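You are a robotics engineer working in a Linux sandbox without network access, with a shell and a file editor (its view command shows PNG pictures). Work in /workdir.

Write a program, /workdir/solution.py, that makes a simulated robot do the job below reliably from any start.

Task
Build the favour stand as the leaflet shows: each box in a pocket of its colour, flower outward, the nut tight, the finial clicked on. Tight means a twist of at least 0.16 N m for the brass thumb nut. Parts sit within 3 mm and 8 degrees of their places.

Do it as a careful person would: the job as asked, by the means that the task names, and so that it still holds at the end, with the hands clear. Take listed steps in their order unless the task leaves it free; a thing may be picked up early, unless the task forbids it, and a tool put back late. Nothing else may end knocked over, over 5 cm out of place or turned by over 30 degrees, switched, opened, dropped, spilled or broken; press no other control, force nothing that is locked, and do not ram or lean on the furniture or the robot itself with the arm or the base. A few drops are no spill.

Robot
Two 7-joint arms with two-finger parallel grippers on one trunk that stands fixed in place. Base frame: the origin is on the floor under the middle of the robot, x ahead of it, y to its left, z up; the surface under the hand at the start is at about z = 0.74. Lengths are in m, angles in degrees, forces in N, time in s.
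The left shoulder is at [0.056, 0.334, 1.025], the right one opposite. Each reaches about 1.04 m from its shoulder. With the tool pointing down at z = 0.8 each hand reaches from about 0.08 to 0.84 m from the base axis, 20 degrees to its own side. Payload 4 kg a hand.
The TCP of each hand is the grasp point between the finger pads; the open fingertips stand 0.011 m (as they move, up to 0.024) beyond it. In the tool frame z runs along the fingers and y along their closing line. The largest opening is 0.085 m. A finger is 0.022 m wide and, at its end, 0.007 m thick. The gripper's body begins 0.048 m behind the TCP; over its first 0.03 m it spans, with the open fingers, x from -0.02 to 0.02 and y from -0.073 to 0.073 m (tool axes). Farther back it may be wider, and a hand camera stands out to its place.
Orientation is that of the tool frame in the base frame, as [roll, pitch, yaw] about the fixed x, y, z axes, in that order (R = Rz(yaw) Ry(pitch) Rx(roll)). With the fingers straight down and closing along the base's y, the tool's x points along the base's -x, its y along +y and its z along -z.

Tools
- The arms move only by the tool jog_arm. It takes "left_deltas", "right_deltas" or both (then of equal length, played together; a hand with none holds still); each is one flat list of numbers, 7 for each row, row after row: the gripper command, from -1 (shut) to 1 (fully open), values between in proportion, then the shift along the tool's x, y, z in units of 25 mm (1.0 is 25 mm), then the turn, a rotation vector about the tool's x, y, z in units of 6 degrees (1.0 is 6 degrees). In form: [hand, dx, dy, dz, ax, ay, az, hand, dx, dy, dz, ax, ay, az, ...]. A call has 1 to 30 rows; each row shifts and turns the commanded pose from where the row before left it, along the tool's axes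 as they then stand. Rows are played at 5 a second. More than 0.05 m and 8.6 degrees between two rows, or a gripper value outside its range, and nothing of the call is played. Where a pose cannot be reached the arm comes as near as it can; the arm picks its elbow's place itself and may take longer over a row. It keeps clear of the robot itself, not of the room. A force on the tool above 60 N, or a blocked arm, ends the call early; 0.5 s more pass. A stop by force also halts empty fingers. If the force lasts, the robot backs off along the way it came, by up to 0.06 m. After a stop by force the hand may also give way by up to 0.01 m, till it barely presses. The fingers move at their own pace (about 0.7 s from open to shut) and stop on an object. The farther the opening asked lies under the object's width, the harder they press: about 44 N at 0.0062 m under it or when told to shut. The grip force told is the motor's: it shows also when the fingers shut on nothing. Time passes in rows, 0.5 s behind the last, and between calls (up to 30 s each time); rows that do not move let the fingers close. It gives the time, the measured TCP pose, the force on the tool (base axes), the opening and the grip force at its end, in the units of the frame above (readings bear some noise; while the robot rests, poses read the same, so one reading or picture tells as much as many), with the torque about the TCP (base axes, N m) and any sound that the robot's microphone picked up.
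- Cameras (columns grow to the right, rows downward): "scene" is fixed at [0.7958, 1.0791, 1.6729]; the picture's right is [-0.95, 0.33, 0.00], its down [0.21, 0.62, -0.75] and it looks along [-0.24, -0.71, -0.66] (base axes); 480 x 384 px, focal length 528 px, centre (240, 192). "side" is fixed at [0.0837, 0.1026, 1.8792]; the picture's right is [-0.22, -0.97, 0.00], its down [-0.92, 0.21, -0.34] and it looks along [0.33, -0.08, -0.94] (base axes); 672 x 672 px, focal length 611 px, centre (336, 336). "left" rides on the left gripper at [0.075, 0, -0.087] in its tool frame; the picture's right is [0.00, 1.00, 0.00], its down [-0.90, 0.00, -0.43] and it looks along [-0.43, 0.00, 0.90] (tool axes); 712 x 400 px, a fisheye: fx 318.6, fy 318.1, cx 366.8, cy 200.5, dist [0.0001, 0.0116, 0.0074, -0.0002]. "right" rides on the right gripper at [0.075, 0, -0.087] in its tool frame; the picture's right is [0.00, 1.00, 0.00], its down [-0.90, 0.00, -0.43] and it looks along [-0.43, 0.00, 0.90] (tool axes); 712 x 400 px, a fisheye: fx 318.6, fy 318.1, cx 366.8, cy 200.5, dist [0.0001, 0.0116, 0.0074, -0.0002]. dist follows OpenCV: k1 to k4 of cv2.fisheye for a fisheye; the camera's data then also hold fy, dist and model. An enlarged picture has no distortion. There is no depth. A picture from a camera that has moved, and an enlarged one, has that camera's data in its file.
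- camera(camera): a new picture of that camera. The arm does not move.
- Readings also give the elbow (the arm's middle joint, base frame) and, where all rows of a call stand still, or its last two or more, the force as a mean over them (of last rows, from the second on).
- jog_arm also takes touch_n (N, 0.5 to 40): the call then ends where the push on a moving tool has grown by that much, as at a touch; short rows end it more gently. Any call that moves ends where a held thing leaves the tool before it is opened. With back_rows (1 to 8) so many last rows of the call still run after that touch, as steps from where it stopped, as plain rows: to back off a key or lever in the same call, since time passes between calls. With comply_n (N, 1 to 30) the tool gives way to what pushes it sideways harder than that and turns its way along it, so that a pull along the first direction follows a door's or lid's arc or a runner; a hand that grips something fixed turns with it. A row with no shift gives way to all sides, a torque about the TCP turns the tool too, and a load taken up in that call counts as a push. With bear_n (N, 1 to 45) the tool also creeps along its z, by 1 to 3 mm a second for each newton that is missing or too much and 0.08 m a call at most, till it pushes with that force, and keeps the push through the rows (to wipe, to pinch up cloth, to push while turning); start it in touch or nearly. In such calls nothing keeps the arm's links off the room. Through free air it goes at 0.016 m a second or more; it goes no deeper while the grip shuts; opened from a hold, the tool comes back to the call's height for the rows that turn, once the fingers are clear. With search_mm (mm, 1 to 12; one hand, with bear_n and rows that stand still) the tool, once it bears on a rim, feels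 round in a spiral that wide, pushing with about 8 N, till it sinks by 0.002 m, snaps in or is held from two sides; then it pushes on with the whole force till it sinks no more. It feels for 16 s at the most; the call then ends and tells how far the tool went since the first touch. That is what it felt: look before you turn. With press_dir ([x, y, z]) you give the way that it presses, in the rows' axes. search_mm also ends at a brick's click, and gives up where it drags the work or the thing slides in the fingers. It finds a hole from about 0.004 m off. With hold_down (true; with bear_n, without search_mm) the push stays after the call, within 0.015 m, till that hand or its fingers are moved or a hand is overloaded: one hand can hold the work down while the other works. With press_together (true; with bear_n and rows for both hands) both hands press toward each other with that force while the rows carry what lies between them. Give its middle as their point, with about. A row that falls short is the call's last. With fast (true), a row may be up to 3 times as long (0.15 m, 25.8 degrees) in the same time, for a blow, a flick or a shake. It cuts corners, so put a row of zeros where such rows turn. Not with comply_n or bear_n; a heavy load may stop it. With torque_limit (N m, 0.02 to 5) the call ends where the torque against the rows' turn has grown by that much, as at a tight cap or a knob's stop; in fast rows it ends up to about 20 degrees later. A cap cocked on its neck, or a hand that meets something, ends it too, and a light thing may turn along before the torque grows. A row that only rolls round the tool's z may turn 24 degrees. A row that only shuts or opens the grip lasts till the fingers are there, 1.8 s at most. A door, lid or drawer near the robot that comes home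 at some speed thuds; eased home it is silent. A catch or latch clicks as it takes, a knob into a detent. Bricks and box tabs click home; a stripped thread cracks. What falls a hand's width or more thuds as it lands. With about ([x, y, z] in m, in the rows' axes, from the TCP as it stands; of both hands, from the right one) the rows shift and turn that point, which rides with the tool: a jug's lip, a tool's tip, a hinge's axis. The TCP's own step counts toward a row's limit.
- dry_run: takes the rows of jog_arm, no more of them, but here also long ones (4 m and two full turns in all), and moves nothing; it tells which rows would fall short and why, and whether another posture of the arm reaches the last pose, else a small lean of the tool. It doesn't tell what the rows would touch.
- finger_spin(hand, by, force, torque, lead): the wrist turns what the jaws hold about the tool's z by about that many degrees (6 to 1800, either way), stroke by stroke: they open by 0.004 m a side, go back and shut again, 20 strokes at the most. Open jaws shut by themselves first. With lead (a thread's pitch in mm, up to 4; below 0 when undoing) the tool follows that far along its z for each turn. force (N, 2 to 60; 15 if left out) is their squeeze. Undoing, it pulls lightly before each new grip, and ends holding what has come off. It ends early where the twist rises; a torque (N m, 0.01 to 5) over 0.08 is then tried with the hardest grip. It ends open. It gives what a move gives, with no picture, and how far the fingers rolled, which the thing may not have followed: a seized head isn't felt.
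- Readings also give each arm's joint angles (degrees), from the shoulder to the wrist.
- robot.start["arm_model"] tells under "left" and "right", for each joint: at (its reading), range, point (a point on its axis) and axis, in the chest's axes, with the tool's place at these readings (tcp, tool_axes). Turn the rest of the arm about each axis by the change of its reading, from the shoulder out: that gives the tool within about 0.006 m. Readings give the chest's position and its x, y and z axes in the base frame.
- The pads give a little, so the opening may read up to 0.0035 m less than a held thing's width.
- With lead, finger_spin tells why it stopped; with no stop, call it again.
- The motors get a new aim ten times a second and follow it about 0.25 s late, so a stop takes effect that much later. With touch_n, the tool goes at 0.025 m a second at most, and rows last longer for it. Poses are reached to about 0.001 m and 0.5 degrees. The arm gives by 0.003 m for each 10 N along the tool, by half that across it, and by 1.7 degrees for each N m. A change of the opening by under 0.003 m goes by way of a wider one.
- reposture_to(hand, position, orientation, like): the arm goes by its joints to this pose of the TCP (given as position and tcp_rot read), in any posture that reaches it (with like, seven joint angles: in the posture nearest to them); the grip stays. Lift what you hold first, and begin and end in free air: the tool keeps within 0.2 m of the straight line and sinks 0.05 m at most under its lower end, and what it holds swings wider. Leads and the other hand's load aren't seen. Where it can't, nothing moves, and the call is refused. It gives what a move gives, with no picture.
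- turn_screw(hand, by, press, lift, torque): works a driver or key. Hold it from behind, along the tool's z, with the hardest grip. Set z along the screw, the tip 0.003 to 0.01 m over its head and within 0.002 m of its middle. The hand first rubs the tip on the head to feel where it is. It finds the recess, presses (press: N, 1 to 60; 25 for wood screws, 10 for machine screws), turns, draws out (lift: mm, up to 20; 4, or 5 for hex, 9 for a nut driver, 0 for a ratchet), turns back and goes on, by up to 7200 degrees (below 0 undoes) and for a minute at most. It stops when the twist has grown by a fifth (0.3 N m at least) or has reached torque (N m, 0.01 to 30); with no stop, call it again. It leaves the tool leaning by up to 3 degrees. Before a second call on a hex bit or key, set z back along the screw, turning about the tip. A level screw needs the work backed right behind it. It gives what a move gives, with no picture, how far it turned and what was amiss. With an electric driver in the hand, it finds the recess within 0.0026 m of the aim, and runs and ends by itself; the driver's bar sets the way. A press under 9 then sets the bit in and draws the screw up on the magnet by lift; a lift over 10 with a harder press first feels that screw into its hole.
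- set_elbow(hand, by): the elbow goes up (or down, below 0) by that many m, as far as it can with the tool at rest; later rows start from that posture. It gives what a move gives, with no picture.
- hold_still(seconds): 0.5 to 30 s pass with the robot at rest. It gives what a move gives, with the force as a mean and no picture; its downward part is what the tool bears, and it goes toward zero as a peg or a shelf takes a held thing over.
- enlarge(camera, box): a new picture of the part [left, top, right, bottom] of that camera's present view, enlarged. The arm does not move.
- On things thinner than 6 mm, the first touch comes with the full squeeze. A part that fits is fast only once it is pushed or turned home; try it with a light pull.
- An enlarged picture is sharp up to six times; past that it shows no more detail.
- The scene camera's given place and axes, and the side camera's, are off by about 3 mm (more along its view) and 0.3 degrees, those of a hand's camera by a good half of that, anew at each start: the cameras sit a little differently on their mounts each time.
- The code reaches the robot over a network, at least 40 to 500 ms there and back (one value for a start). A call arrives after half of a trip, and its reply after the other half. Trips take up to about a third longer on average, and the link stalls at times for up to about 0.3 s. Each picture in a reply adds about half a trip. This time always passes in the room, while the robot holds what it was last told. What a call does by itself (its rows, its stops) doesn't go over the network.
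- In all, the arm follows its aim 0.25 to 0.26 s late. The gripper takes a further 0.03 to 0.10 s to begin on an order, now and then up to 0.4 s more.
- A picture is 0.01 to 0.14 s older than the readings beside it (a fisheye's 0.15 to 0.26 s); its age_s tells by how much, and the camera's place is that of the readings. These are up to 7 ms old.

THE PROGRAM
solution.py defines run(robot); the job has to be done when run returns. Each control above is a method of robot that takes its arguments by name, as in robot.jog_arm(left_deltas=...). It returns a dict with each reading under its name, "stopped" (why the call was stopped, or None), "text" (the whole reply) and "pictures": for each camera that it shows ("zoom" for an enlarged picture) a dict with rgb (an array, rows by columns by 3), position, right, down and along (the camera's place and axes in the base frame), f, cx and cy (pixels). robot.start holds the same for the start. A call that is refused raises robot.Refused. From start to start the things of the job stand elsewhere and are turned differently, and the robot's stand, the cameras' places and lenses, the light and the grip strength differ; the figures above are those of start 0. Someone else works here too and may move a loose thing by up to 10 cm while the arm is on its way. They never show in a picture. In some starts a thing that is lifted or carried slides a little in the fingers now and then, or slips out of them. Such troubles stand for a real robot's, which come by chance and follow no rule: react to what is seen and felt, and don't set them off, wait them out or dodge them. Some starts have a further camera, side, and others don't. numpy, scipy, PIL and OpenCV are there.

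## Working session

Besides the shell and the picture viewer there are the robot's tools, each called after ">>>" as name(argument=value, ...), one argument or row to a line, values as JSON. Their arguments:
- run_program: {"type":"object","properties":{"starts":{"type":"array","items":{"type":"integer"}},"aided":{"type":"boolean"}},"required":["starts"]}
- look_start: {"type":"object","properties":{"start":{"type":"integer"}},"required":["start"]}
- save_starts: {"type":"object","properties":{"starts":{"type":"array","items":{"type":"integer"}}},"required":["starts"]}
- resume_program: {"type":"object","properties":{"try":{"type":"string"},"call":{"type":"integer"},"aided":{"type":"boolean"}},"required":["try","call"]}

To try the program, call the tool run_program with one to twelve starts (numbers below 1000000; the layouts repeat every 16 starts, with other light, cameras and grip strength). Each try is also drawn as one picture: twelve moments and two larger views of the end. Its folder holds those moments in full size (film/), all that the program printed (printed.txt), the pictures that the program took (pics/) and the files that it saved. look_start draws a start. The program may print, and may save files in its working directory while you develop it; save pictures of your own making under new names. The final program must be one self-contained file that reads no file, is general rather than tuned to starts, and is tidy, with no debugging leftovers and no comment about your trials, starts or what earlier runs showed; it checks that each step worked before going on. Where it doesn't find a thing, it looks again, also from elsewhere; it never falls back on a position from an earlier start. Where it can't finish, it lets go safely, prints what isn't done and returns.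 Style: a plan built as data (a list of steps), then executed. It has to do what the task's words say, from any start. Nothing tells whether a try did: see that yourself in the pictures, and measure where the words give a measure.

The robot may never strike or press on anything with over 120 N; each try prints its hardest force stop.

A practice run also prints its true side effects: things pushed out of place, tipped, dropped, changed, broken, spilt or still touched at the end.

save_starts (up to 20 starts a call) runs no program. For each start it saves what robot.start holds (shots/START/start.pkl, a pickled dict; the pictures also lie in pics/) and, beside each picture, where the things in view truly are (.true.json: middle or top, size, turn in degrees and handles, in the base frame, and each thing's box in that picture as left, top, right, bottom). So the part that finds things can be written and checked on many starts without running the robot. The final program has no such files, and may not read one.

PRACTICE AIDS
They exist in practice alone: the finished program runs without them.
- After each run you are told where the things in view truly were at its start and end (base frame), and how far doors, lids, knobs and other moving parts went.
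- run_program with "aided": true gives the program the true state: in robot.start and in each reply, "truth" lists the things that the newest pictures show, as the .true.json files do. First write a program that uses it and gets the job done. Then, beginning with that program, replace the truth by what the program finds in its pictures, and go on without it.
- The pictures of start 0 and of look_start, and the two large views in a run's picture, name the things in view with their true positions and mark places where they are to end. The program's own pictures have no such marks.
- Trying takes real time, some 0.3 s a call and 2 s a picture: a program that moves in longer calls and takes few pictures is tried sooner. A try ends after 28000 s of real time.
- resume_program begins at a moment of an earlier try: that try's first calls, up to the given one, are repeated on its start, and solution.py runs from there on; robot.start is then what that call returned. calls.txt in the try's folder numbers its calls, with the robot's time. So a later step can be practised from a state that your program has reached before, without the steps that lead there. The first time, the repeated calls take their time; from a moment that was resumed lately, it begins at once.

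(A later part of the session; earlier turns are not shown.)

View /workdir/tmp/side0.png

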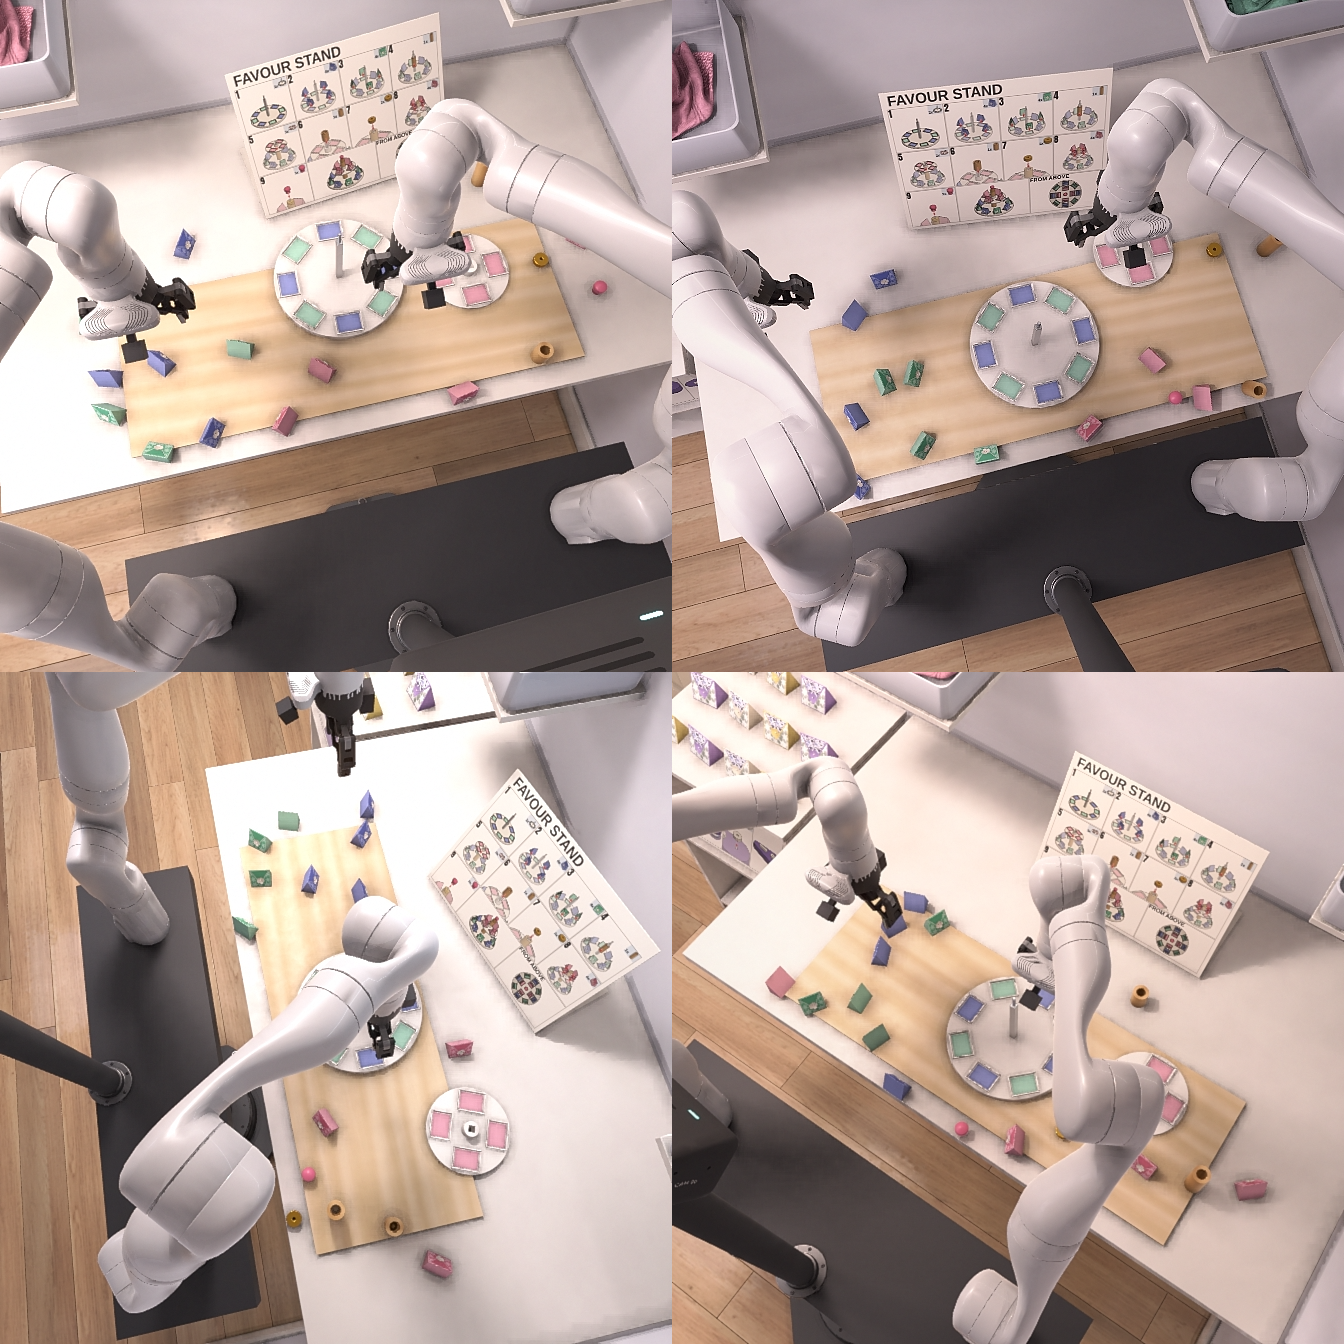

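View /workdir/tmp/scene.png

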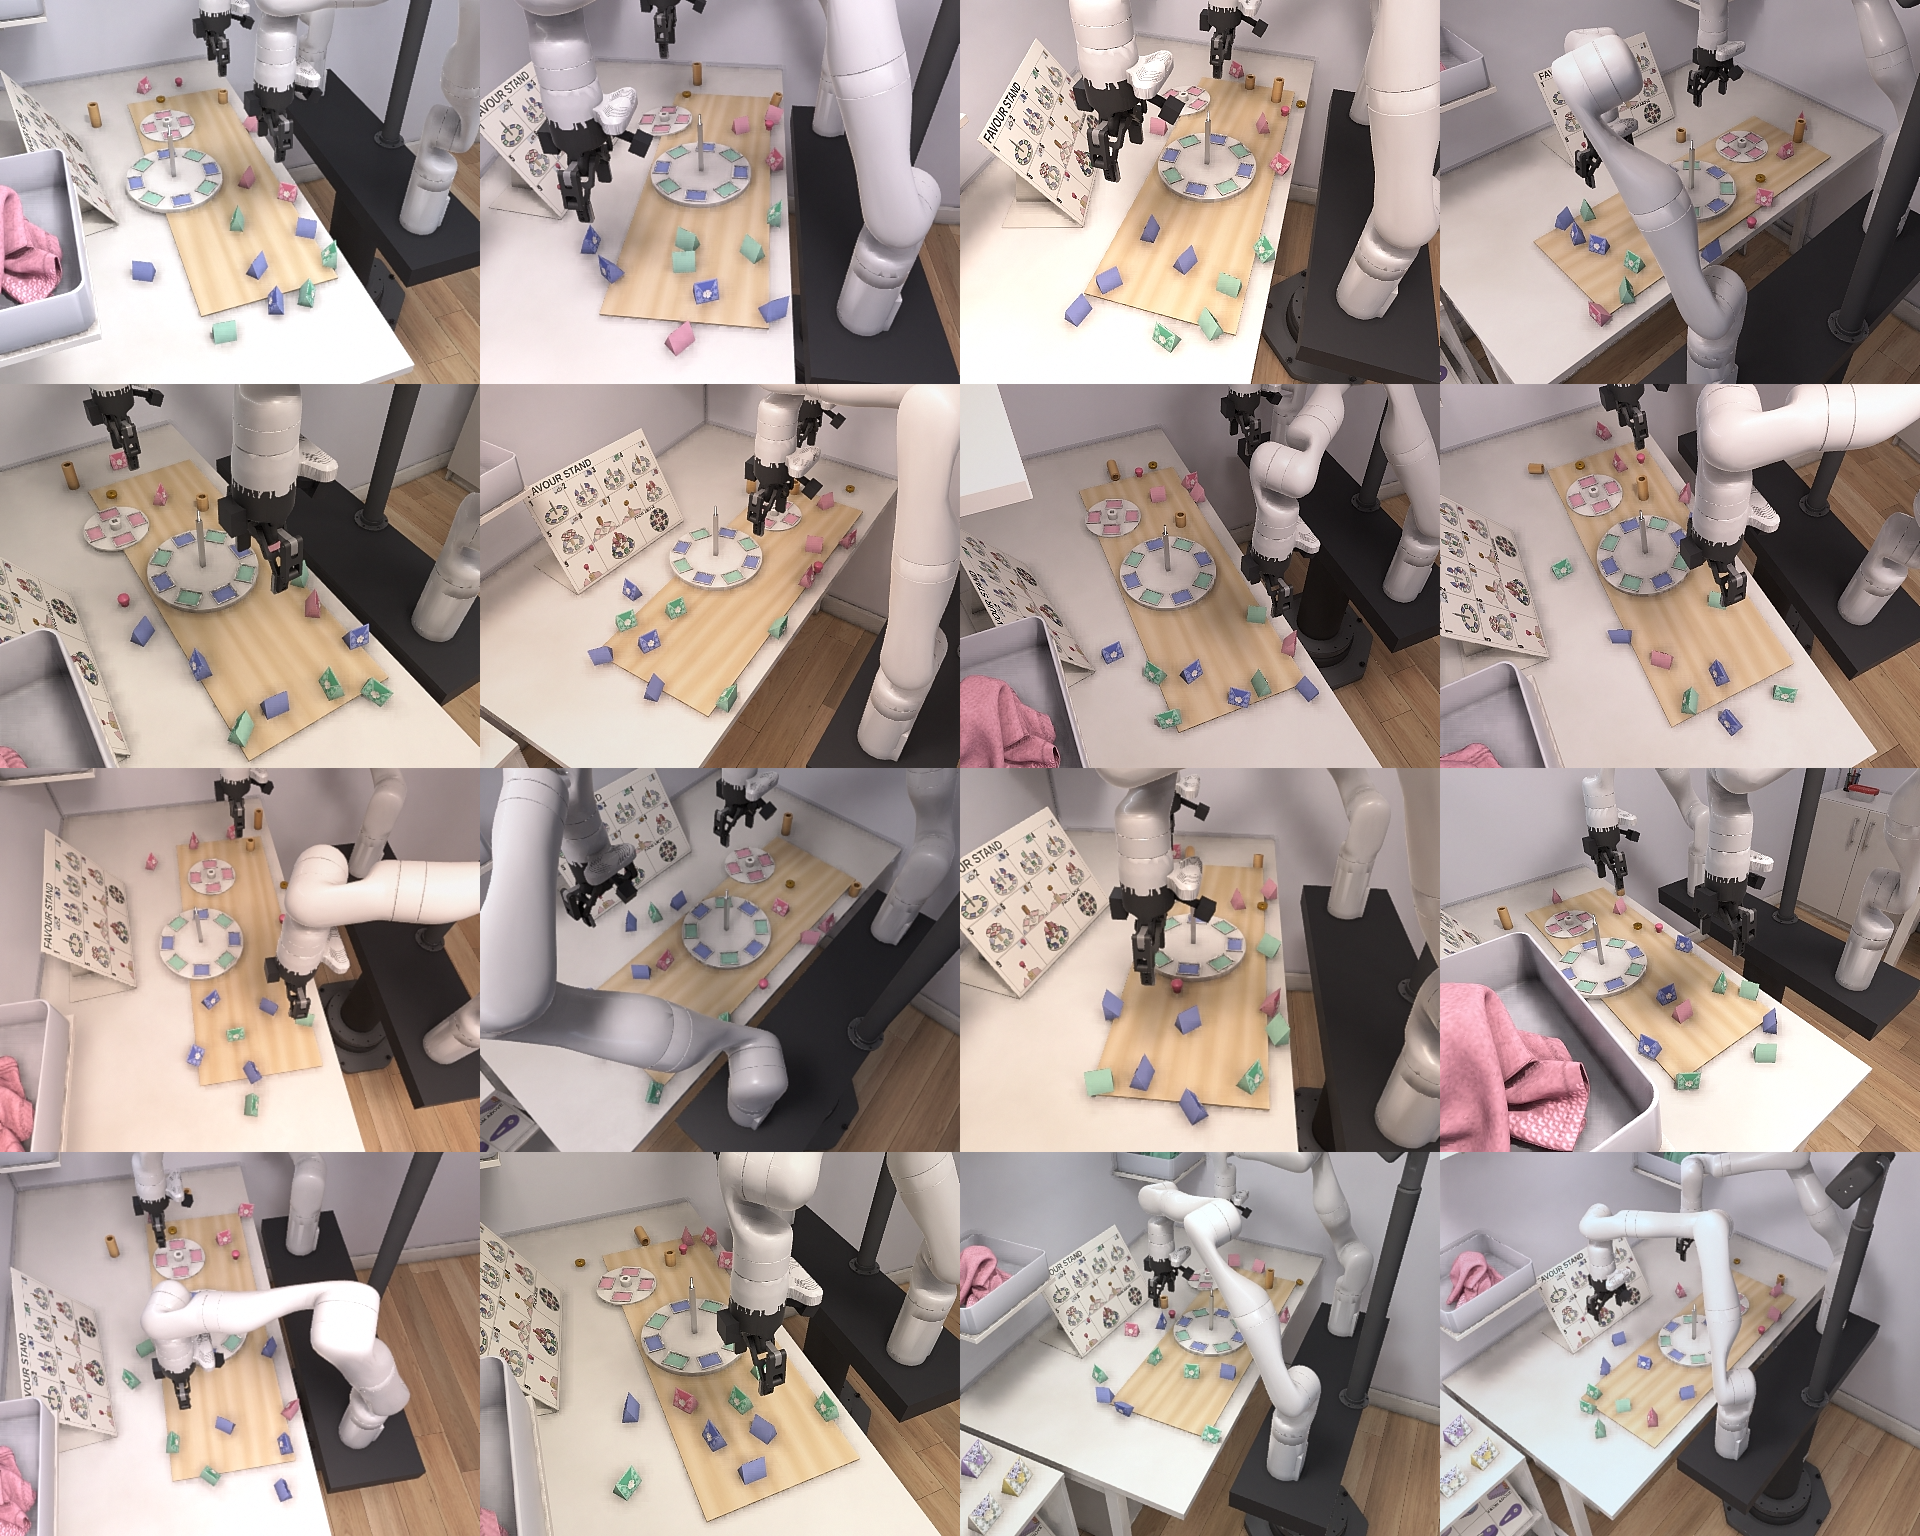

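```bash
cd /workdir; cat > tmp/tab.py <<'E'
import json,glob,sys
for i in map(int,sys.argv[1:]):
    T={}
    for f in glob.glob(f'shots/{i}/pics/*.true.json'):
        for t in json.load(open(f))['things']:
            T[(t['name'],tuple(t['centre']))]=t
    print('--',i,len(T))
    s=''
    for k,t in sorted(T.items()):
        n=t['name'].replace('small ','').replace(' favour box','').replace('favour stand ','')
        s+=f"{n}({t['centre'][0]:.3f},{t['centre'][1]:.3f},{t['centre'][2]:.3f} y{t['yaw']:.0f}"+(f" T{t['tilt']}" if t['tilt'] else '')+") "
        extra=set(t)-{'name','centre','size','yaw','tilt','foot_top_z','box'}
        if extra: s+=str({e:t[e] for e in extra})
    print(s)
    for k,t in T.items(): S.add((t['name'],tuple(t['size']))) if 'S' in globals() else globals().update(S={(t['name'],tuple(t['size']))})
print(sorted(S))
E
python3 tmp/tab.py $(seq 0 15)
```

```text
-- 0 16
base(0.602,-0.021,0.838 y88) long pillar(0.766,-0.370,0.777 y-177) short collar(0.354,-0.361,0.768 y-151) blue(0.346,0.279,0.771 y-34) blue(0.496,0.456,0.767 y71 T11) blue(0.501,0.352,0.771 y40) blue(0.745,0.276,0.763 y-27) mint(0.326,0.378,0.769 y69 T18) mint(0.426,0.459,0.767 y-123 T11) mint(0.496,0.198,0.771 y66) mint(0.621,0.486,0.763 y-6) pink(0.312,-0.195,0.767 y-80 T15) pink(0.337,0.143,0.771 y140) pink(0.419,0.054,0.771 y46) pink(0.584,-0.531,0.763 y-135) upper tier(0.560,-0.280,0.761 y-90) 
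-- 1 16
base(0.415,-0.060,0.838 y-90) long pillar(0.494,-0.587,0.777 y124) short collar(0.217,-0.457,0.764 y98 T16) blue(0.224,0.345,0.769 y32 T14) blue(0.359,0.319,0.771 y-159) blue(0.562,0.284,0.770 y138 T16) blue(0.628,0.208,0.763 y-88) mint(0.218,0.087,0.767 y87 T18) mint(0.272,0.204,0.771 y-44) mint(0.412,0.251,0.771 y10) mint(0.414,0.192,0.771 y-26) pink(0.219,-0.122,0.768 y121 T12) pink(0.224,-0.358,0.769 y-7 T16) pink(0.324,-0.282,0.771 y30) pink(0.395,0.419,0.763 y49) upper tier(0.560,-0.313,0.761 y-91 T5) 
-- 2 16
base(0.465,0.040,0.838 y-90) long pillar(0.337,-0.329,0.785 y166) short collar(0.434,-0.380,0.768 y-155) blue(0.426,0.354,0.771 y67) blue(0.529,0.298,0.771 y91) blue(0.563,0.445,0.771 y49) blue(0.596,0.522,0.763 y76) mint(0.264,0.275,0.768 y130 T10) mint(0.321,0.385,0.771 y-10) mint(0.335,0.479,0.771 y-43) mint(0.409,0.522,0.763 y160) pink(0.275,-0.010,0.769 y154 T14) pink(0.351,-0.169,0.771 y-68) pink(0.497,-0.462,0.763 y146) pink(0.647,-0.079,0.763 y-2) upper tier(0.621,-0.242,0.760 y158 T5) 
-- 3 16
base(0.515,-0.060,0.838 y-90) long pillar(0.460,-0.491,0.785 y75) short collar(0.728,-0.221,0.760 y37) blue(0.307,0.069,0.763 y90) blue(0.515,0.269,0.771 y-154) blue(0.583,0.288,0.771 y159) blue(0.654,0.283,0.771 y110) mint(0.350,0.312,0.771 y-32) mint(0.362,0.162,0.771 y163) mint(0.408,0.240,0.771 y-172) mint(0.638,0.217,0.771 y-20) pink(0.342,-0.180,0.771 y-154) pink(0.347,0.397,0.767 y-180 T17) pink(0.438,-0.398,0.771 y-97) pink(0.510,-0.580,0.763 y133) upper tier(0.560,-0.330,0.761 y-90) 
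-- 4 16
base(0.415,-0.060,0.838 y-90) long pillar(0.582,-0.552,0.777 y155) short collar(0.309,-0.267,0.768 y11) blue(0.236,0.280,0.771 y173) blue(0.463,0.320,0.771 y-6) blue(0.544,0.178,0.771 y84) blue(0.611,0.040,0.763 y35) mint(0.236,0.082,0.771 y39) mint(0.282,0.396,0.768 y113 T12) mint(0.347,0.342,0.771 y79) mint(0.541,0.330,0.771 y37) pink(0.223,-0.031,0.768 y-76 T17) pink(0.263,0.169,0.771 y-127) pink(0.395,-0.357,0.771 y-127) pink(0.432,-0.587,0.763 y179) upper tier(0.541,-0.306,0.761 y179) 
-- 5 16
base(0.650,0.043,0.838 y15) long pillar(0.743,-0.313,0.777 y-104) short collar(0.615,-0.376,0.768 y-2) blue(0.522,0.495,0.768 y105 T13) blue(0.611,0.395,0.771 y-113) blue(0.680,0.487,0.770 y42 T16) blue(0.763,0.276,0.763 y170) mint(0.367,0.425,0.767 y95 T18) mint(0.371,0.184,0.767 y-89 T20) mint(0.622,0.273,0.771 y-113) mint(0.700,0.373,0.771 y-117) pink(0.362,-0.229,0.767 y-99 T15) pink(0.392,-0.010,0.771 y-84) pink(0.436,-0.145,0.771 y19) pink(0.497,-0.361,0.771 y64) upper tier(0.610,-0.230,0.761 y-90) 
-- 6 16
base(0.615,0.040,0.838 y-90) long pillar(0.625,-0.447,0.756 y-6 T90) short collar(0.512,-0.128,0.768 y-167) blue(0.446,0.502,0.767 y-75 T10) blue(0.600,0.460,0.771 y142) blue(0.676,0.358,0.771 y-162) blue(0.830,0.231,0.763 y-172) mint(0.461,0.269,0.771 y-30) mint(0.540,0.451,0.771 y-93) mint(0.754,0.328,0.771 y121) mint(0.765,0.445,0.769 y168 T15) pink(0.414,-0.224,0.767 y-84 T15) pink(0.415,-0.291,0.768 y-163 T11) pink(0.423,0.381,0.769 y-129 T13) pink(0.535,-0.265,0.771 y-7) upper tier(0.691,-0.232,0.761 y70) 
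-- 7 16
base(0.465,-0.060,0.838 y-90) long pillar(0.382,-0.258,0.785 y123) short collar(0.633,-0.513,0.755 y-120 T90) blue(0.292,-0.089,0.771 y122) blue(0.456,0.326,0.771 y86) blue(0.486,0.429,0.763 y100) blue(0.621,0.135,0.768 y-31 T12) mint(0.347,0.428,0.763 y143) mint(0.363,0.158,0.771 y-42) mint(0.546,0.353,0.771 y55) mint(0.683,-0.117,0.763 y-171) pink(0.267,-0.202,0.768 y53 T11) pink(0.382,-0.583,0.763 y110) pink(0.394,-0.410,0.771 y94) pink(0.557,0.235,0.771 y-44) upper tier(0.510,-0.330,0.761 y-90) 
-- 8 16
base(0.657,-0.096,0.838 y85) long pillar(0.383,-0.609,0.777 y42) short collar(0.434,-0.488,0.768 y20) blue(0.492,0.149,0.771 y-39) blue(0.569,0.320,0.771 y-70) blue(0.651,0.103,0.771 y-144) blue(0.713,0.255,0.770 y-118 T17) mint(0.390,0.003,0.771 y145) mint(0.403,0.200,0.771 y-21) mint(0.585,0.396,0.763 y-105) mint(0.597,0.212,0.771 y-177) pink(0.376,-0.080,0.769 y105 T19) pink(0.486,-0.573,0.767 y-147 T10) pink(0.640,-0.541,0.771 y-100) pink(0.801,-0.468,0.763 y-110) upper tier(0.593,-0.369,0.761 y-90) 
-- 9 16
base(0.415,-0.010,0.838 y-90) long pillar(0.547,-0.491,0.777 y-77) short collar(0.212,-0.395,0.760 y120) blue(0.497,0.251,0.771 y38) blue(0.553,0.397,0.771 y55) blue(0.603,0.001,0.763 y92) blue(0.652,0.155,0.763 y137) mint(0.222,0.216,0.769 y131 T13) mint(0.239,0.454,0.767 y-62 T12) mint(0.410,0.451,0.768 y-54 T10) mint(0.622,0.082,0.763 y157) pink(0.206,-0.227,0.763 y-90) pink(0.215,-0.149,0.768 y38 T10) pink(0.343,-0.182,0.771 y-178) pink(0.475,0.185,0.771 y-80) upper tier(0.536,-0.271,0.761 y-30) 
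-- 10 16
base(0.465,-0.110,0.838 y-90) long pillar(0.529,-0.598,0.756 y-174 T90) short collar(0.302,-0.564,0.764 y180 T19) blue(0.416,0.347,0.768 y-52 T11) blue(0.448,0.152,0.771 y41) blue(0.516,0.291,0.771 y80) blue(0.617,0.126,0.768 y92 T22) mint(0.262,0.159,0.767 y-66 T14) mint(0.276,-0.112,0.769 y-27 T15) mint(0.319,0.278,0.771 y-121) mint(0.588,0.313,0.771 y18) pink(0.267,-0.386,0.768 y-61 T11) pink(0.274,0.083,0.769 y-111 T16) pink(0.359,-0.316,0.771 y-71) pink(0.586,-0.613,0.763 y-169) upper tier(0.585,-0.380,0.761 y145) 
-- 11 16
base(0.587,-0.158,0.838 y-10) long pillar(0.730,-0.557,0.777 y-64) short collar(0.305,-0.517,0.760 y38) blue(0.342,-0.079,0.771 y113) blue(0.376,0.301,0.768 y-138 T10) blue(0.520,0.065,0.771 y175) blue(0.650,0.174,0.771 y111) mint(0.339,0.191,0.771 y-63) mint(0.380,0.123,0.771 y-148) mint(0.454,0.347,0.763 y-40) mint(0.635,0.295,0.768 y148 T13) pink(0.380,-0.399,0.771 y27) pink(0.525,-0.619,0.768 y-105 T11) pink(0.525,0.138,0.771 y5) pink(0.733,-0.346,0.763 y175) upper tier(0.560,-0.430,0.761 y-90) 
-- 12 16
base(0.415,-0.060,0.838 y-90) long pillar(0.666,-0.394,0.777 y-176) short collar(0.402,-0.598,0.760 y-49) blue(0.240,0.048,0.771 y57) blue(0.254,0.337,0.771 y92) blue(0.283,0.450,0.763 y-80) blue(0.400,0.257,0.771 y-37) mint(0.458,0.388,0.770 y-43 T15) mint(0.544,0.285,0.771 y-100) mint(0.594,-0.016,0.763 y24) mint(0.640,0.077,0.763 y124) pink(0.211,-0.496,0.767 y173 T11) pink(0.217,0.244,0.768 y45 T11) pink(0.306,-0.383,0.771 y-163) pink(0.519,-0.515,0.768 y144 T12) upper tier(0.460,-0.330,0.761 y-90) 
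-- 13 16
base(0.515,0.090,0.838 y-90) long pillar(0.514,-0.400,0.755 y1 T90) short collar(0.474,-0.228,0.768 y53) blue(0.484,0.407,0.771 y-63) blue(0.543,0.478,0.771 y0) blue(0.581,0.384,0.771 y97) blue(0.719,0.251,0.763 y71) mint(0.336,0.410,0.771 y92) mint(0.413,0.261,0.771 y-170) mint(0.496,0.324,0.771 y107) mint(0.766,0.410,0.763 y-142) pink(0.320,-0.297,0.768 y108 T14) pink(0.321,-0.161,0.768 y165 T13) pink(0.387,-0.320,0.771 y-96) pink(0.605,0.279,0.771 y126) upper tier(0.622,-0.174,0.761 y-116) 
-- 14 16
base(0.465,-0.110,0.838 y-90) long pillar(0.376,-0.468,0.785 y117) short collar(0.692,-0.190,0.760 y-78) blue(0.328,0.070,0.771 y5) blue(0.547,0.343,0.769 y174 T30) blue(0.628,0.316,0.767 y8 T10) blue(0.647,-0.082,0.763 y-75) mint(0.273,0.322,0.769 y-173 T15) mint(0.433,0.114,0.771 y-162) mint(0.573,0.101,0.771 y-95) mint(0.694,0.240,0.763 y158) pink(0.260,-0.301,0.763 y-89) pink(0.455,-0.574,0.767 y-12 T15) pink(0.566,-0.575,0.767 y28 T17) pink(0.717,0.001,0.763 y-169) upper tier(0.614,-0.420,0.760 y13 T5) 
-- 15 16
base(0.415,0.040,0.838 y-90) long pillar(0.609,-0.342,0.756 y87 T90) short collar(0.338,-0.448,0.760 y-169) blue(0.282,0.257,0.771 y55) blue(0.480,0.239,0.771 y-161) blue(0.580,0.339,0.767 y128 T9) blue(0.636,0.204,0.763 y65) mint(0.412,0.535,0.763 y139) mint(0.413,0.425,0.771 y48) mint(0.503,0.498,0.767 y-169 T13) mint(0.528,0.441,0.771 y-177) pink(0.249,-0.251,0.771 y-7) pink(0.304,0.407,0.771 y133) pink(0.317,-0.376,0.771 y83) pink(0.623,-0.149,0.763 y152) upper tier(0.432,-0.203,0.761 y87) 
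[('favour stand base', (0.262, 0.262, 0.181)), ('long pillar', (0.032, 0.032, 0.075)), ('short collar', (0.032, 0.032, 0.04)), ('small blue favour box', (0.046, 0.034, 0.046)), ('small mint favour box', (0.046, 0.034, 0.046)), ('small pink favour box', (0.046, 0.034, 0.046)), ('upper tier', (0.168, 0.168, 0.026))]
```

```bash
cd /workdir; cat > solution.py <<'E'
import numpy as np, time
from PIL import Image
def run(robot):
    print([m for m in dir(robot) if not m.startswith('_')])
    t=time.time()
    r=robot.jog_arm(right_deltas=[1,0,-1.5,0,0,0,0]*8)
    print(r['text'], list(r['pictures']), time.time()-t)
    print([k for k in r])
    for k,box in enumerate([[220,5,460,235],[225,40,345,160],[335,10,455,130],[245,110,365,230],[335,90,455,210]]):
        r=robot.enlarge(camera='side',box=box)
        print(r['text'],{a:(b if a!='rgb' else b.shape) for a,b in r['pictures']['zoom'].items()})
        Image.fromarray(r['pictures']['zoom']['rgb']).save(f'leaf{k}.png')
    r=robot.camera(camera='right')
    print(r['text'])
    r=robot.enlarge(camera='right',box=[300,100,400,200])
    print(r['text'],{a:(b if a!='rgb' else b.shape) for a,b in r['pictures']['zoom'].items()})
    r=robot.enlarge(camera='right',box=[100,0,600,400])
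    print(r['text'],{a:(b if a!='rgb' else b.shape) for a,b in r['pictures']['zoom'].items()})
    r=robot.dry_run(right_deltas=[1,0,0,0,0,0,30])
    print(r)
E
```

```text
(no output)
```

>>> run_program(
  starts=[0],
  aided=true,
)

```text
start 0: the program ran to its end; ended at 5 s after 10 calls; force stops 0; side effects: none; picture: runs/002_start0/film.png
truly, at the start (base frame, m): favour stand base middle [0.602, -0.021, 0.838], turned 88.0 degrees; upper tier middle [0.56, -0.28, 0.761], turned -90.0 degrees; long pillar middle [0.766, -0.37, 0.777], turned -177.0 degrees; short collar middle [0.354, -0.361, 0.768], turned -151.0 degrees; small blue favour box middle [0.501, 0.352, 0.771], turned 40.0 degrees; small mint favour box middle [0.326, 0.378, 0.769], turned 69.0 degrees; small blue favour box middle [0.496, 0.456, 0.767], turned 71.0 degrees; small mint favour box middle [0.496, 0.198, 0.771], turned 66.0 degrees; small blue favour box middle [0.346, 0.279, 0.771], turned -34.0 degrees; small mint favour box middle [0.426, 0.459, 0.767], turned -123.0 degrees; small blue favour box middle [0.745, 0.276, 0.763], turned -27.0 degrees; small mint favour box middle [0.621, 0.486, 0.763], turned -6.0 degrees; small pink favour box middle [0.337, 0.143, 0.771], turned 140.0 degrees; small pink favour box middle [0.419, 0.054, 0.771], turned 46.0 degrees; small pink favour box middle [0.312, -0.195, 0.767], turned -80.0 degrees; small pink favour box middle [0.584, -0.531, 0.763], turned -135.0 degrees
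truly, at the end (base frame, m): favour stand base middle [0.602, -0.021, 0.838], turned 88.0 degrees; upper tier middle [0.56, -0.28, 0.761], turned -90.0 degrees; long pillar middle [0.766, -0.37, 0.777], turned -177.0 degrees; short collar middle [0.354, -0.361, 0.768], turned -151.0 degrees; small blue favour box middle [0.501, 0.352, 0.771], turned 40.0 degrees; small mint favour box middle [0.326, 0.378, 0.769], turned 69.0 degrees; small blue favour box middle [0.496, 0.456, 0.767], turned 71.0 degrees; small mint favour box middle [0.496, 0.198, 0.771], turned 66.0 degrees; small blue favour box middle [0.346, 0.279, 0.771], turned -34.0 degrees; small mint favour box middle [0.426, 0.459, 0.767], turned -123.0 degrees; small blue favour box middle [0.745, 0.276, 0.763], turned -27.0 degrees; small mint favour box middle [0.621, 0.486, 0.763], turned -6.0 degrees; small pink favour box middle [0.337, 0.143, 0.771], turned 140.0 degrees; small pink favour box middle [0.419, 0.054, 0.771], turned 46.0 degrees; small pink favour box middle [0.312, -0.195, 0.767], turned -80.0 degrees; small pink favour box middle [0.584, -0.531, 0.763], turned -135.0 degrees
 row is in reach', 'every row is in reach': '', 'truth': [{'name': 'favour stand base', 'centre': [0.602, -0.021, 0.838], 'size': [0.262, 0.262, 0.181], 'yaw': 88.0, 'tilt': 0, 'foot_top_z': [0.748, 0.929]}, {'name': 'upper tier', 'centre': [0.56, -0.28, 0.761], 'size': [0.168, 0.168, 0.026], 'yaw': -90.0, 'tilt': 0, 'foot_top_z': [0.748, 0.774]}, {'name': 'long pillar', 'centre': [0.766, -0.37, 0.777], 'size': [0.032, 0.032, 0.075], 'yaw': -177.0, 'tilt': 0, 'foot_top_z': [0.74, 0.815]}, {'name': 'short collar', 'centre': [0.354, -0.361, 0.768], 'size': [0.032, 0.032, 0.04], 'yaw': -151.0, 'tilt': 0, 'foot_top_z':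 [0.748, 0.788]}, {'name': 'small blue favour box', 'centre': [0.501, 0.352, 0.771], 'size': [0.046, 0.034, 0.046], 'yaw': 40.0, 'tilt': 0, 'foot_top_z': [0.748, 0.794]}, {'name': 'small mint favour box', 'centre': [0.326, 0.378, 0.769], 'size': [0.046, 0.034, 0.046], 'yaw': 69.0, 'tilt': 18, 'foot_top_z': [0.74, 0.799]}, {'name': 'small blue favour box', 'centre': [0.496, 0.456, 0.767], 'size': [0.046, 0.034, 0.046], 'yaw': 71.0, 'tilt': 11, 'foot_top_z': [0.74, 0.794]}, {'name': 'small mint favour box', 'centre': [0.496, 0.198, 0.771], 'size': [0.046, 0.034, 0.046], 'yaw': 66.0, 'tilt': 0, 'foot_top_z': [0.748, 0.794]}, {'name': 'small blue favour box', 'centre': [0.346, 0.279, 0.771], 'size': [0.046, 0.034, 0.046], 'yaw': -34.0, 'tilt': 0, 'foot_top_z': [0.748, 0.794]}, {'name': 'small mint favour box', 'centre': [0.426, 0.459, 0.767], 'size': [0.046, 0.034, 0.046], 'yaw': -123.0, 'tilt': 11, 'foot_top_z': [0.74, 0.794]}, {'name': 'small blue favour box', 'centre': [0.745, 0.276, 0.763], 'size': [0.046, 0.034, 0.046], 'yaw': -27.0, 'tilt': 0, 'foot_top_z': [0.74, 0.786]}, {'name': 'small mint favour box', 'centre': [0.621, 0.486, 0.763], 'size': [0.046, 0.034, 0.046], 'yaw': -6.0, 'tilt': 0, 'foot_top_z': [0.74, 0.786]}, {'name': 'small pink favour box', 'centre': [0.337, 0.143, 0.771], 'size': [0.046, 0.034, 0.046], 'yaw': 140.0, 'tilt': 0, 'foot_top_z': [0.748, 0.794]}, {'name': 'small pink favour box', 'centre': [0.419, 0.054, 0.771], 'size': [0.046, 0.034, 0.046], 'yaw': 46.0, 'tilt': 0, 'foot_top_z': [0.748, 0.794]}, {'name': 'small pink favour box', 'centre': [0.312, -0.195, 0.767], 'size': [0.046, 0.034, 0.046], 'yaw': -80.0, 'tilt': 15, 'foot_top_z': [0.74, 0.793]}, {'name': 'small pink favour box', 'centre': [0.584, -0.531, 0.763], 'size': [0.046, 0.034, 0.046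], 'yaw': -135.0, 'tilt': 0, 'foot_top_z': [0.74, 0.786]}], 'pictures': {}}
```

```bash
cd /workdir; ls -R runs/002_start0; cut -c1-700 runs/002_start0/printed.txt; cat runs/002_start0/calls.txt | cut -c1-200
```

```text
runs/002_start0:
calls.txt
film
film.png
leaf0.png
leaf1.png
leaf2.png
leaf3.png
leaf4.png
pics
printed.txt
solution.py

runs/002_start0/film:
00_0s.png
01_0s.png
02_0s.png
03_0s.png
04_0s.png
05_0s.png
06_5s.png
07_5s.png
08_5s.png
09_5s.png
10_5s.png
11_5s.png

runs/002_start0/pics:
000_left.json
000_left.png
000_right.json
000_right.png
000_scene.json
000_scene.png
000_side.json
000_side.png
002_zoom.json
002_zoom.png
003_zoom.json
003_zoom.png
004_zoom.json
004_zoom.png
005_zoom.json
005_zoom.png
006_zoom.json
006_zoom.png
007_right.json
007_right.png
008_zoom.json
008_zoom.png
009_zoom.json
009_zoom.png
['Refused', 'start']
t: 2.4
left_position: [0.457, 0.2942, 1.0524]
left_tcp_rot: [-179.9, 0.1, -179.9]
left_contact_force: [-0.5, -0.8, 0.3]
left_ft_torque: [0.0, -0.02, 0.01]
left_gripper_width: 0.0851
left_gripper_force: 0.0
left_joint angles: [-42.3, 28.3, -73.3, 89.3, 27.2, 82.8, 147.3]
left_elbow: [0.1966, 0.4669, 1.4001]
right_position: [0.4492, -0.392, 1.0315]
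right_tcp_rot: [179.9, 0.1, -179.9]
right_contact_force: [0.2, 0.3, -0.3]
right_ft_torque: [-0.03, 0.01, 0.0]
right_gripper_width: 0.0851
right_gripper_force: 0.1
right_joint angles: [-43.7, 18.3, -46.0, 93.4, 13.5, 74.1, 175.5]
right_elbow: [0.1469, -0.4237, 1.4268]
right joints allow a turn about the tool's z of: [360.0, -50.0]
chest position: [-0.0, 0.0001, 1.0248]
chest axes: [[1.0, -0.0001, 0.0], [0.0001, 1.0, 0.0], [0.0, 0.0, 1.0]] [] 1.276637077331543
['stopped', 'text', 't', 'left_position', 'left_tcp_rot', 'left_contact_force', 'left_ft_torque', 'left_gripper_width', 'left_gripper_force', 'left_joint angles', 'left_elbow', 'right_position', 'right_tcp_rot', 'right_contact_force', 'right_ft_torque', 'right_gripper_width', 'right_gripper_force', 'right_joint angles', 'right_elbow', "right joints allow a turn about the tool's z of", 'chest position', 'chest axes', 'truth', 'pictures']
2.80 times; it has an f, cx and cy of its own {'position': array([0.0837, 0.1026, 1.8792]), 'right': array([-0.2242, -0.9745,  0.    ]), 'down': array([-0.9165,  0.2109, -0.34  ]), 'along': array([ 0.3313, -0.0762, -0.9404]), 'f': 1712.1, 'cx': 324.8, 'cy': 940.8, 'age_s': 0.088, 'rgb': (672, 672, 3)}
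5.60 times; it has an f, cx and cy of its own {'position': array([0.0837, 0.1026, 1.8792]), 'right': array([-0.2242, -0.9745,  0.    ]), 'down': array([-0.9165,  0.2109, -0.34  ]), 'along': array([ 0.3313, -0.0762, -0.9404]), 'f': 3424.1, 'cx': 621.6, 'cy': 1657.6, 'age_s': 0.082, 'rgb': (672, 672, 3)}
5.60 times; it has an f, cx and cy of its own {'position': array([0.0837, 0.1026, 1.8792]), 'right': array([-0.2242, -0.9745,  0.    ]), 'down': array([-0.9165,  0.2109, -0.34  ]), 'along': array([ 0.3313, -0.0762, -0.9404]), 'f': 3424.1, 'cx': 5.6, 'cy': 1825.6, 'age_s': 0.087, 'rgb': (672, 672, 3)}
5.60 times; it has an f, cx and cy of its own {'position': array([0.0837, 0.1026, 1.8792]), 'right': array([-0.2242, -0.9745,  0.    ]), 'down': array([-0.9165,  0.2109, -0.34  ]), 'along': array([ 0.3313, -0.0762, -0.9404]), 'f': 3424.1, 'cx': 509.6, 'cy': 1265.6, 'age_s': 0.071, 'rgb': (672, 672, 3)}
5.60 times; it has an f, cx and cy of its own {'position': array([0.0837, 0.1026, 1.8792]), 'right': array([-0.2242, -0.9745,  0.    ]), 'down': array([-0.9165,  0.2109, -0.34  ]), 'along': array([ 0.3313, -0.0762, -0.9404]), 'f': 3424.1, 'cx': 5.6, 'cy': 1377.6, 'age_s': 0.089, 'rgb': (672, 672, 3)}
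taken
6.77 times; it has an f, cx and cy of its own {'position': array([ 0.3745, -0.3921,  1.1184]), 'right': array([-1.2e-03,  1.0e+00,  9.0e-04]), 'down': array([9.028e-01, 8.000e-04, 4.302e-01]), 'along': array([ 0.4302,  0.0013, -0.9028]), 'f': 2156.5, 'cx': 476.8, 'cy': 715.7, 'age_s': 0.205, 'rgb': (712, 712, 3)}
0.94 times; it has an f, cx and cy of its own {'position': array([ 0.3745, -0.3921,  1.1184]), 'right': array([-1.3e-03,  1.0e+00,  9.0e-04]), 'down': array([9.028e-01, 8.000e-04, 4.301e-01]), 'along': array([ 0.4301,  0.0013, -0.9028]), 'f': 298.9, 'cx': 394.1, 'cy': 356.9, 'age_s': 0.209, 'rgb': (712, 712, 3)}
{'stopped': None, 'text': 'every row is in reach', 'every row is in reach': '', 'truth': [{'name': 'favour stand base', 'centre': [0.602, -0.021, 0.838], 'size': [0.262, 0.262, 0.181], 'yaw': 88.0, 'tilt': 0, 'foot_top_z': [0.748, 0.929]}, {'name': 'upper tier', 'centre': [0.56, -0.28, 0.761], 'size': [0.168, 0.168, 0.026], 'yaw': -90.0, 'tilt': 0, 'foot_top_z': [0.748, 0.774]}, {'name': 'long pillar', 'centre': [0.766, -0.37, 0.777], 'size': [0.032, 0.032, 0.075], 'yaw': -177.0, 'tilt': 0, 'foot_top_z': [0.74, 0.815]}, {'name': 'short collar', 'centre': [0.354, -0.361, 0.768], 'size': [0.032, 0.032, 0.04], 'yaw': -151.0, 'tilt': 0, 'foot_top_z': [0.748, 0.788]}, {'name': 'small blue favour 
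1 2.4 s jog_arm
2 2.5 s enlarge
3 2.8 s enlarge
4 3.2 s enlarge
5 3.5 s enlarge
6 3.9 s enlarge
7 4.3 s camera
8 4.4 s enlarge
9 4.6 s enlarge
10 4.8 s dry_run
```

View /workdir/runs/002_start0/leaf0.png

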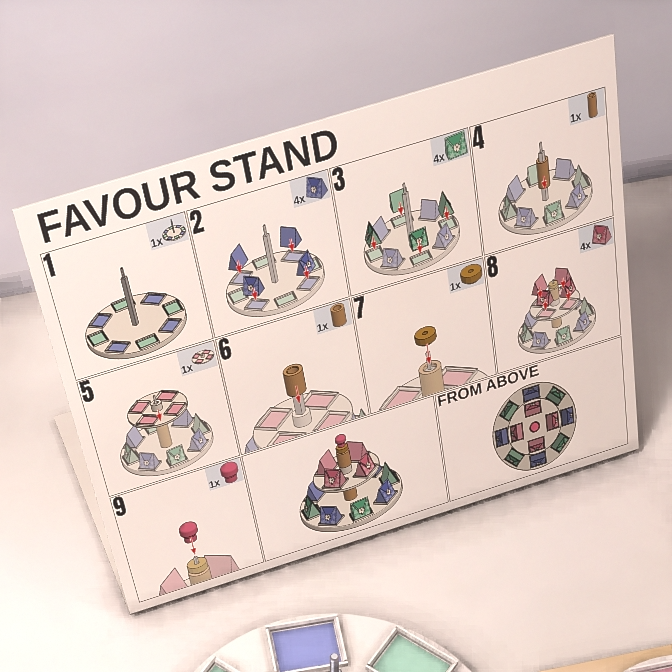

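```bash
cd /workdir; python3 -c "
from PIL import Image; import numpy as np
a=[np.array(Image.open(f'runs/002_start0/leaf{k}.png')) for k in (1,2,3,4)]
Image.fromarray(np.vstack([np.hstack(a[:2]),np.hstack(a[2:])])).save('tmp/l.png')"
```

```text
(no output)
```

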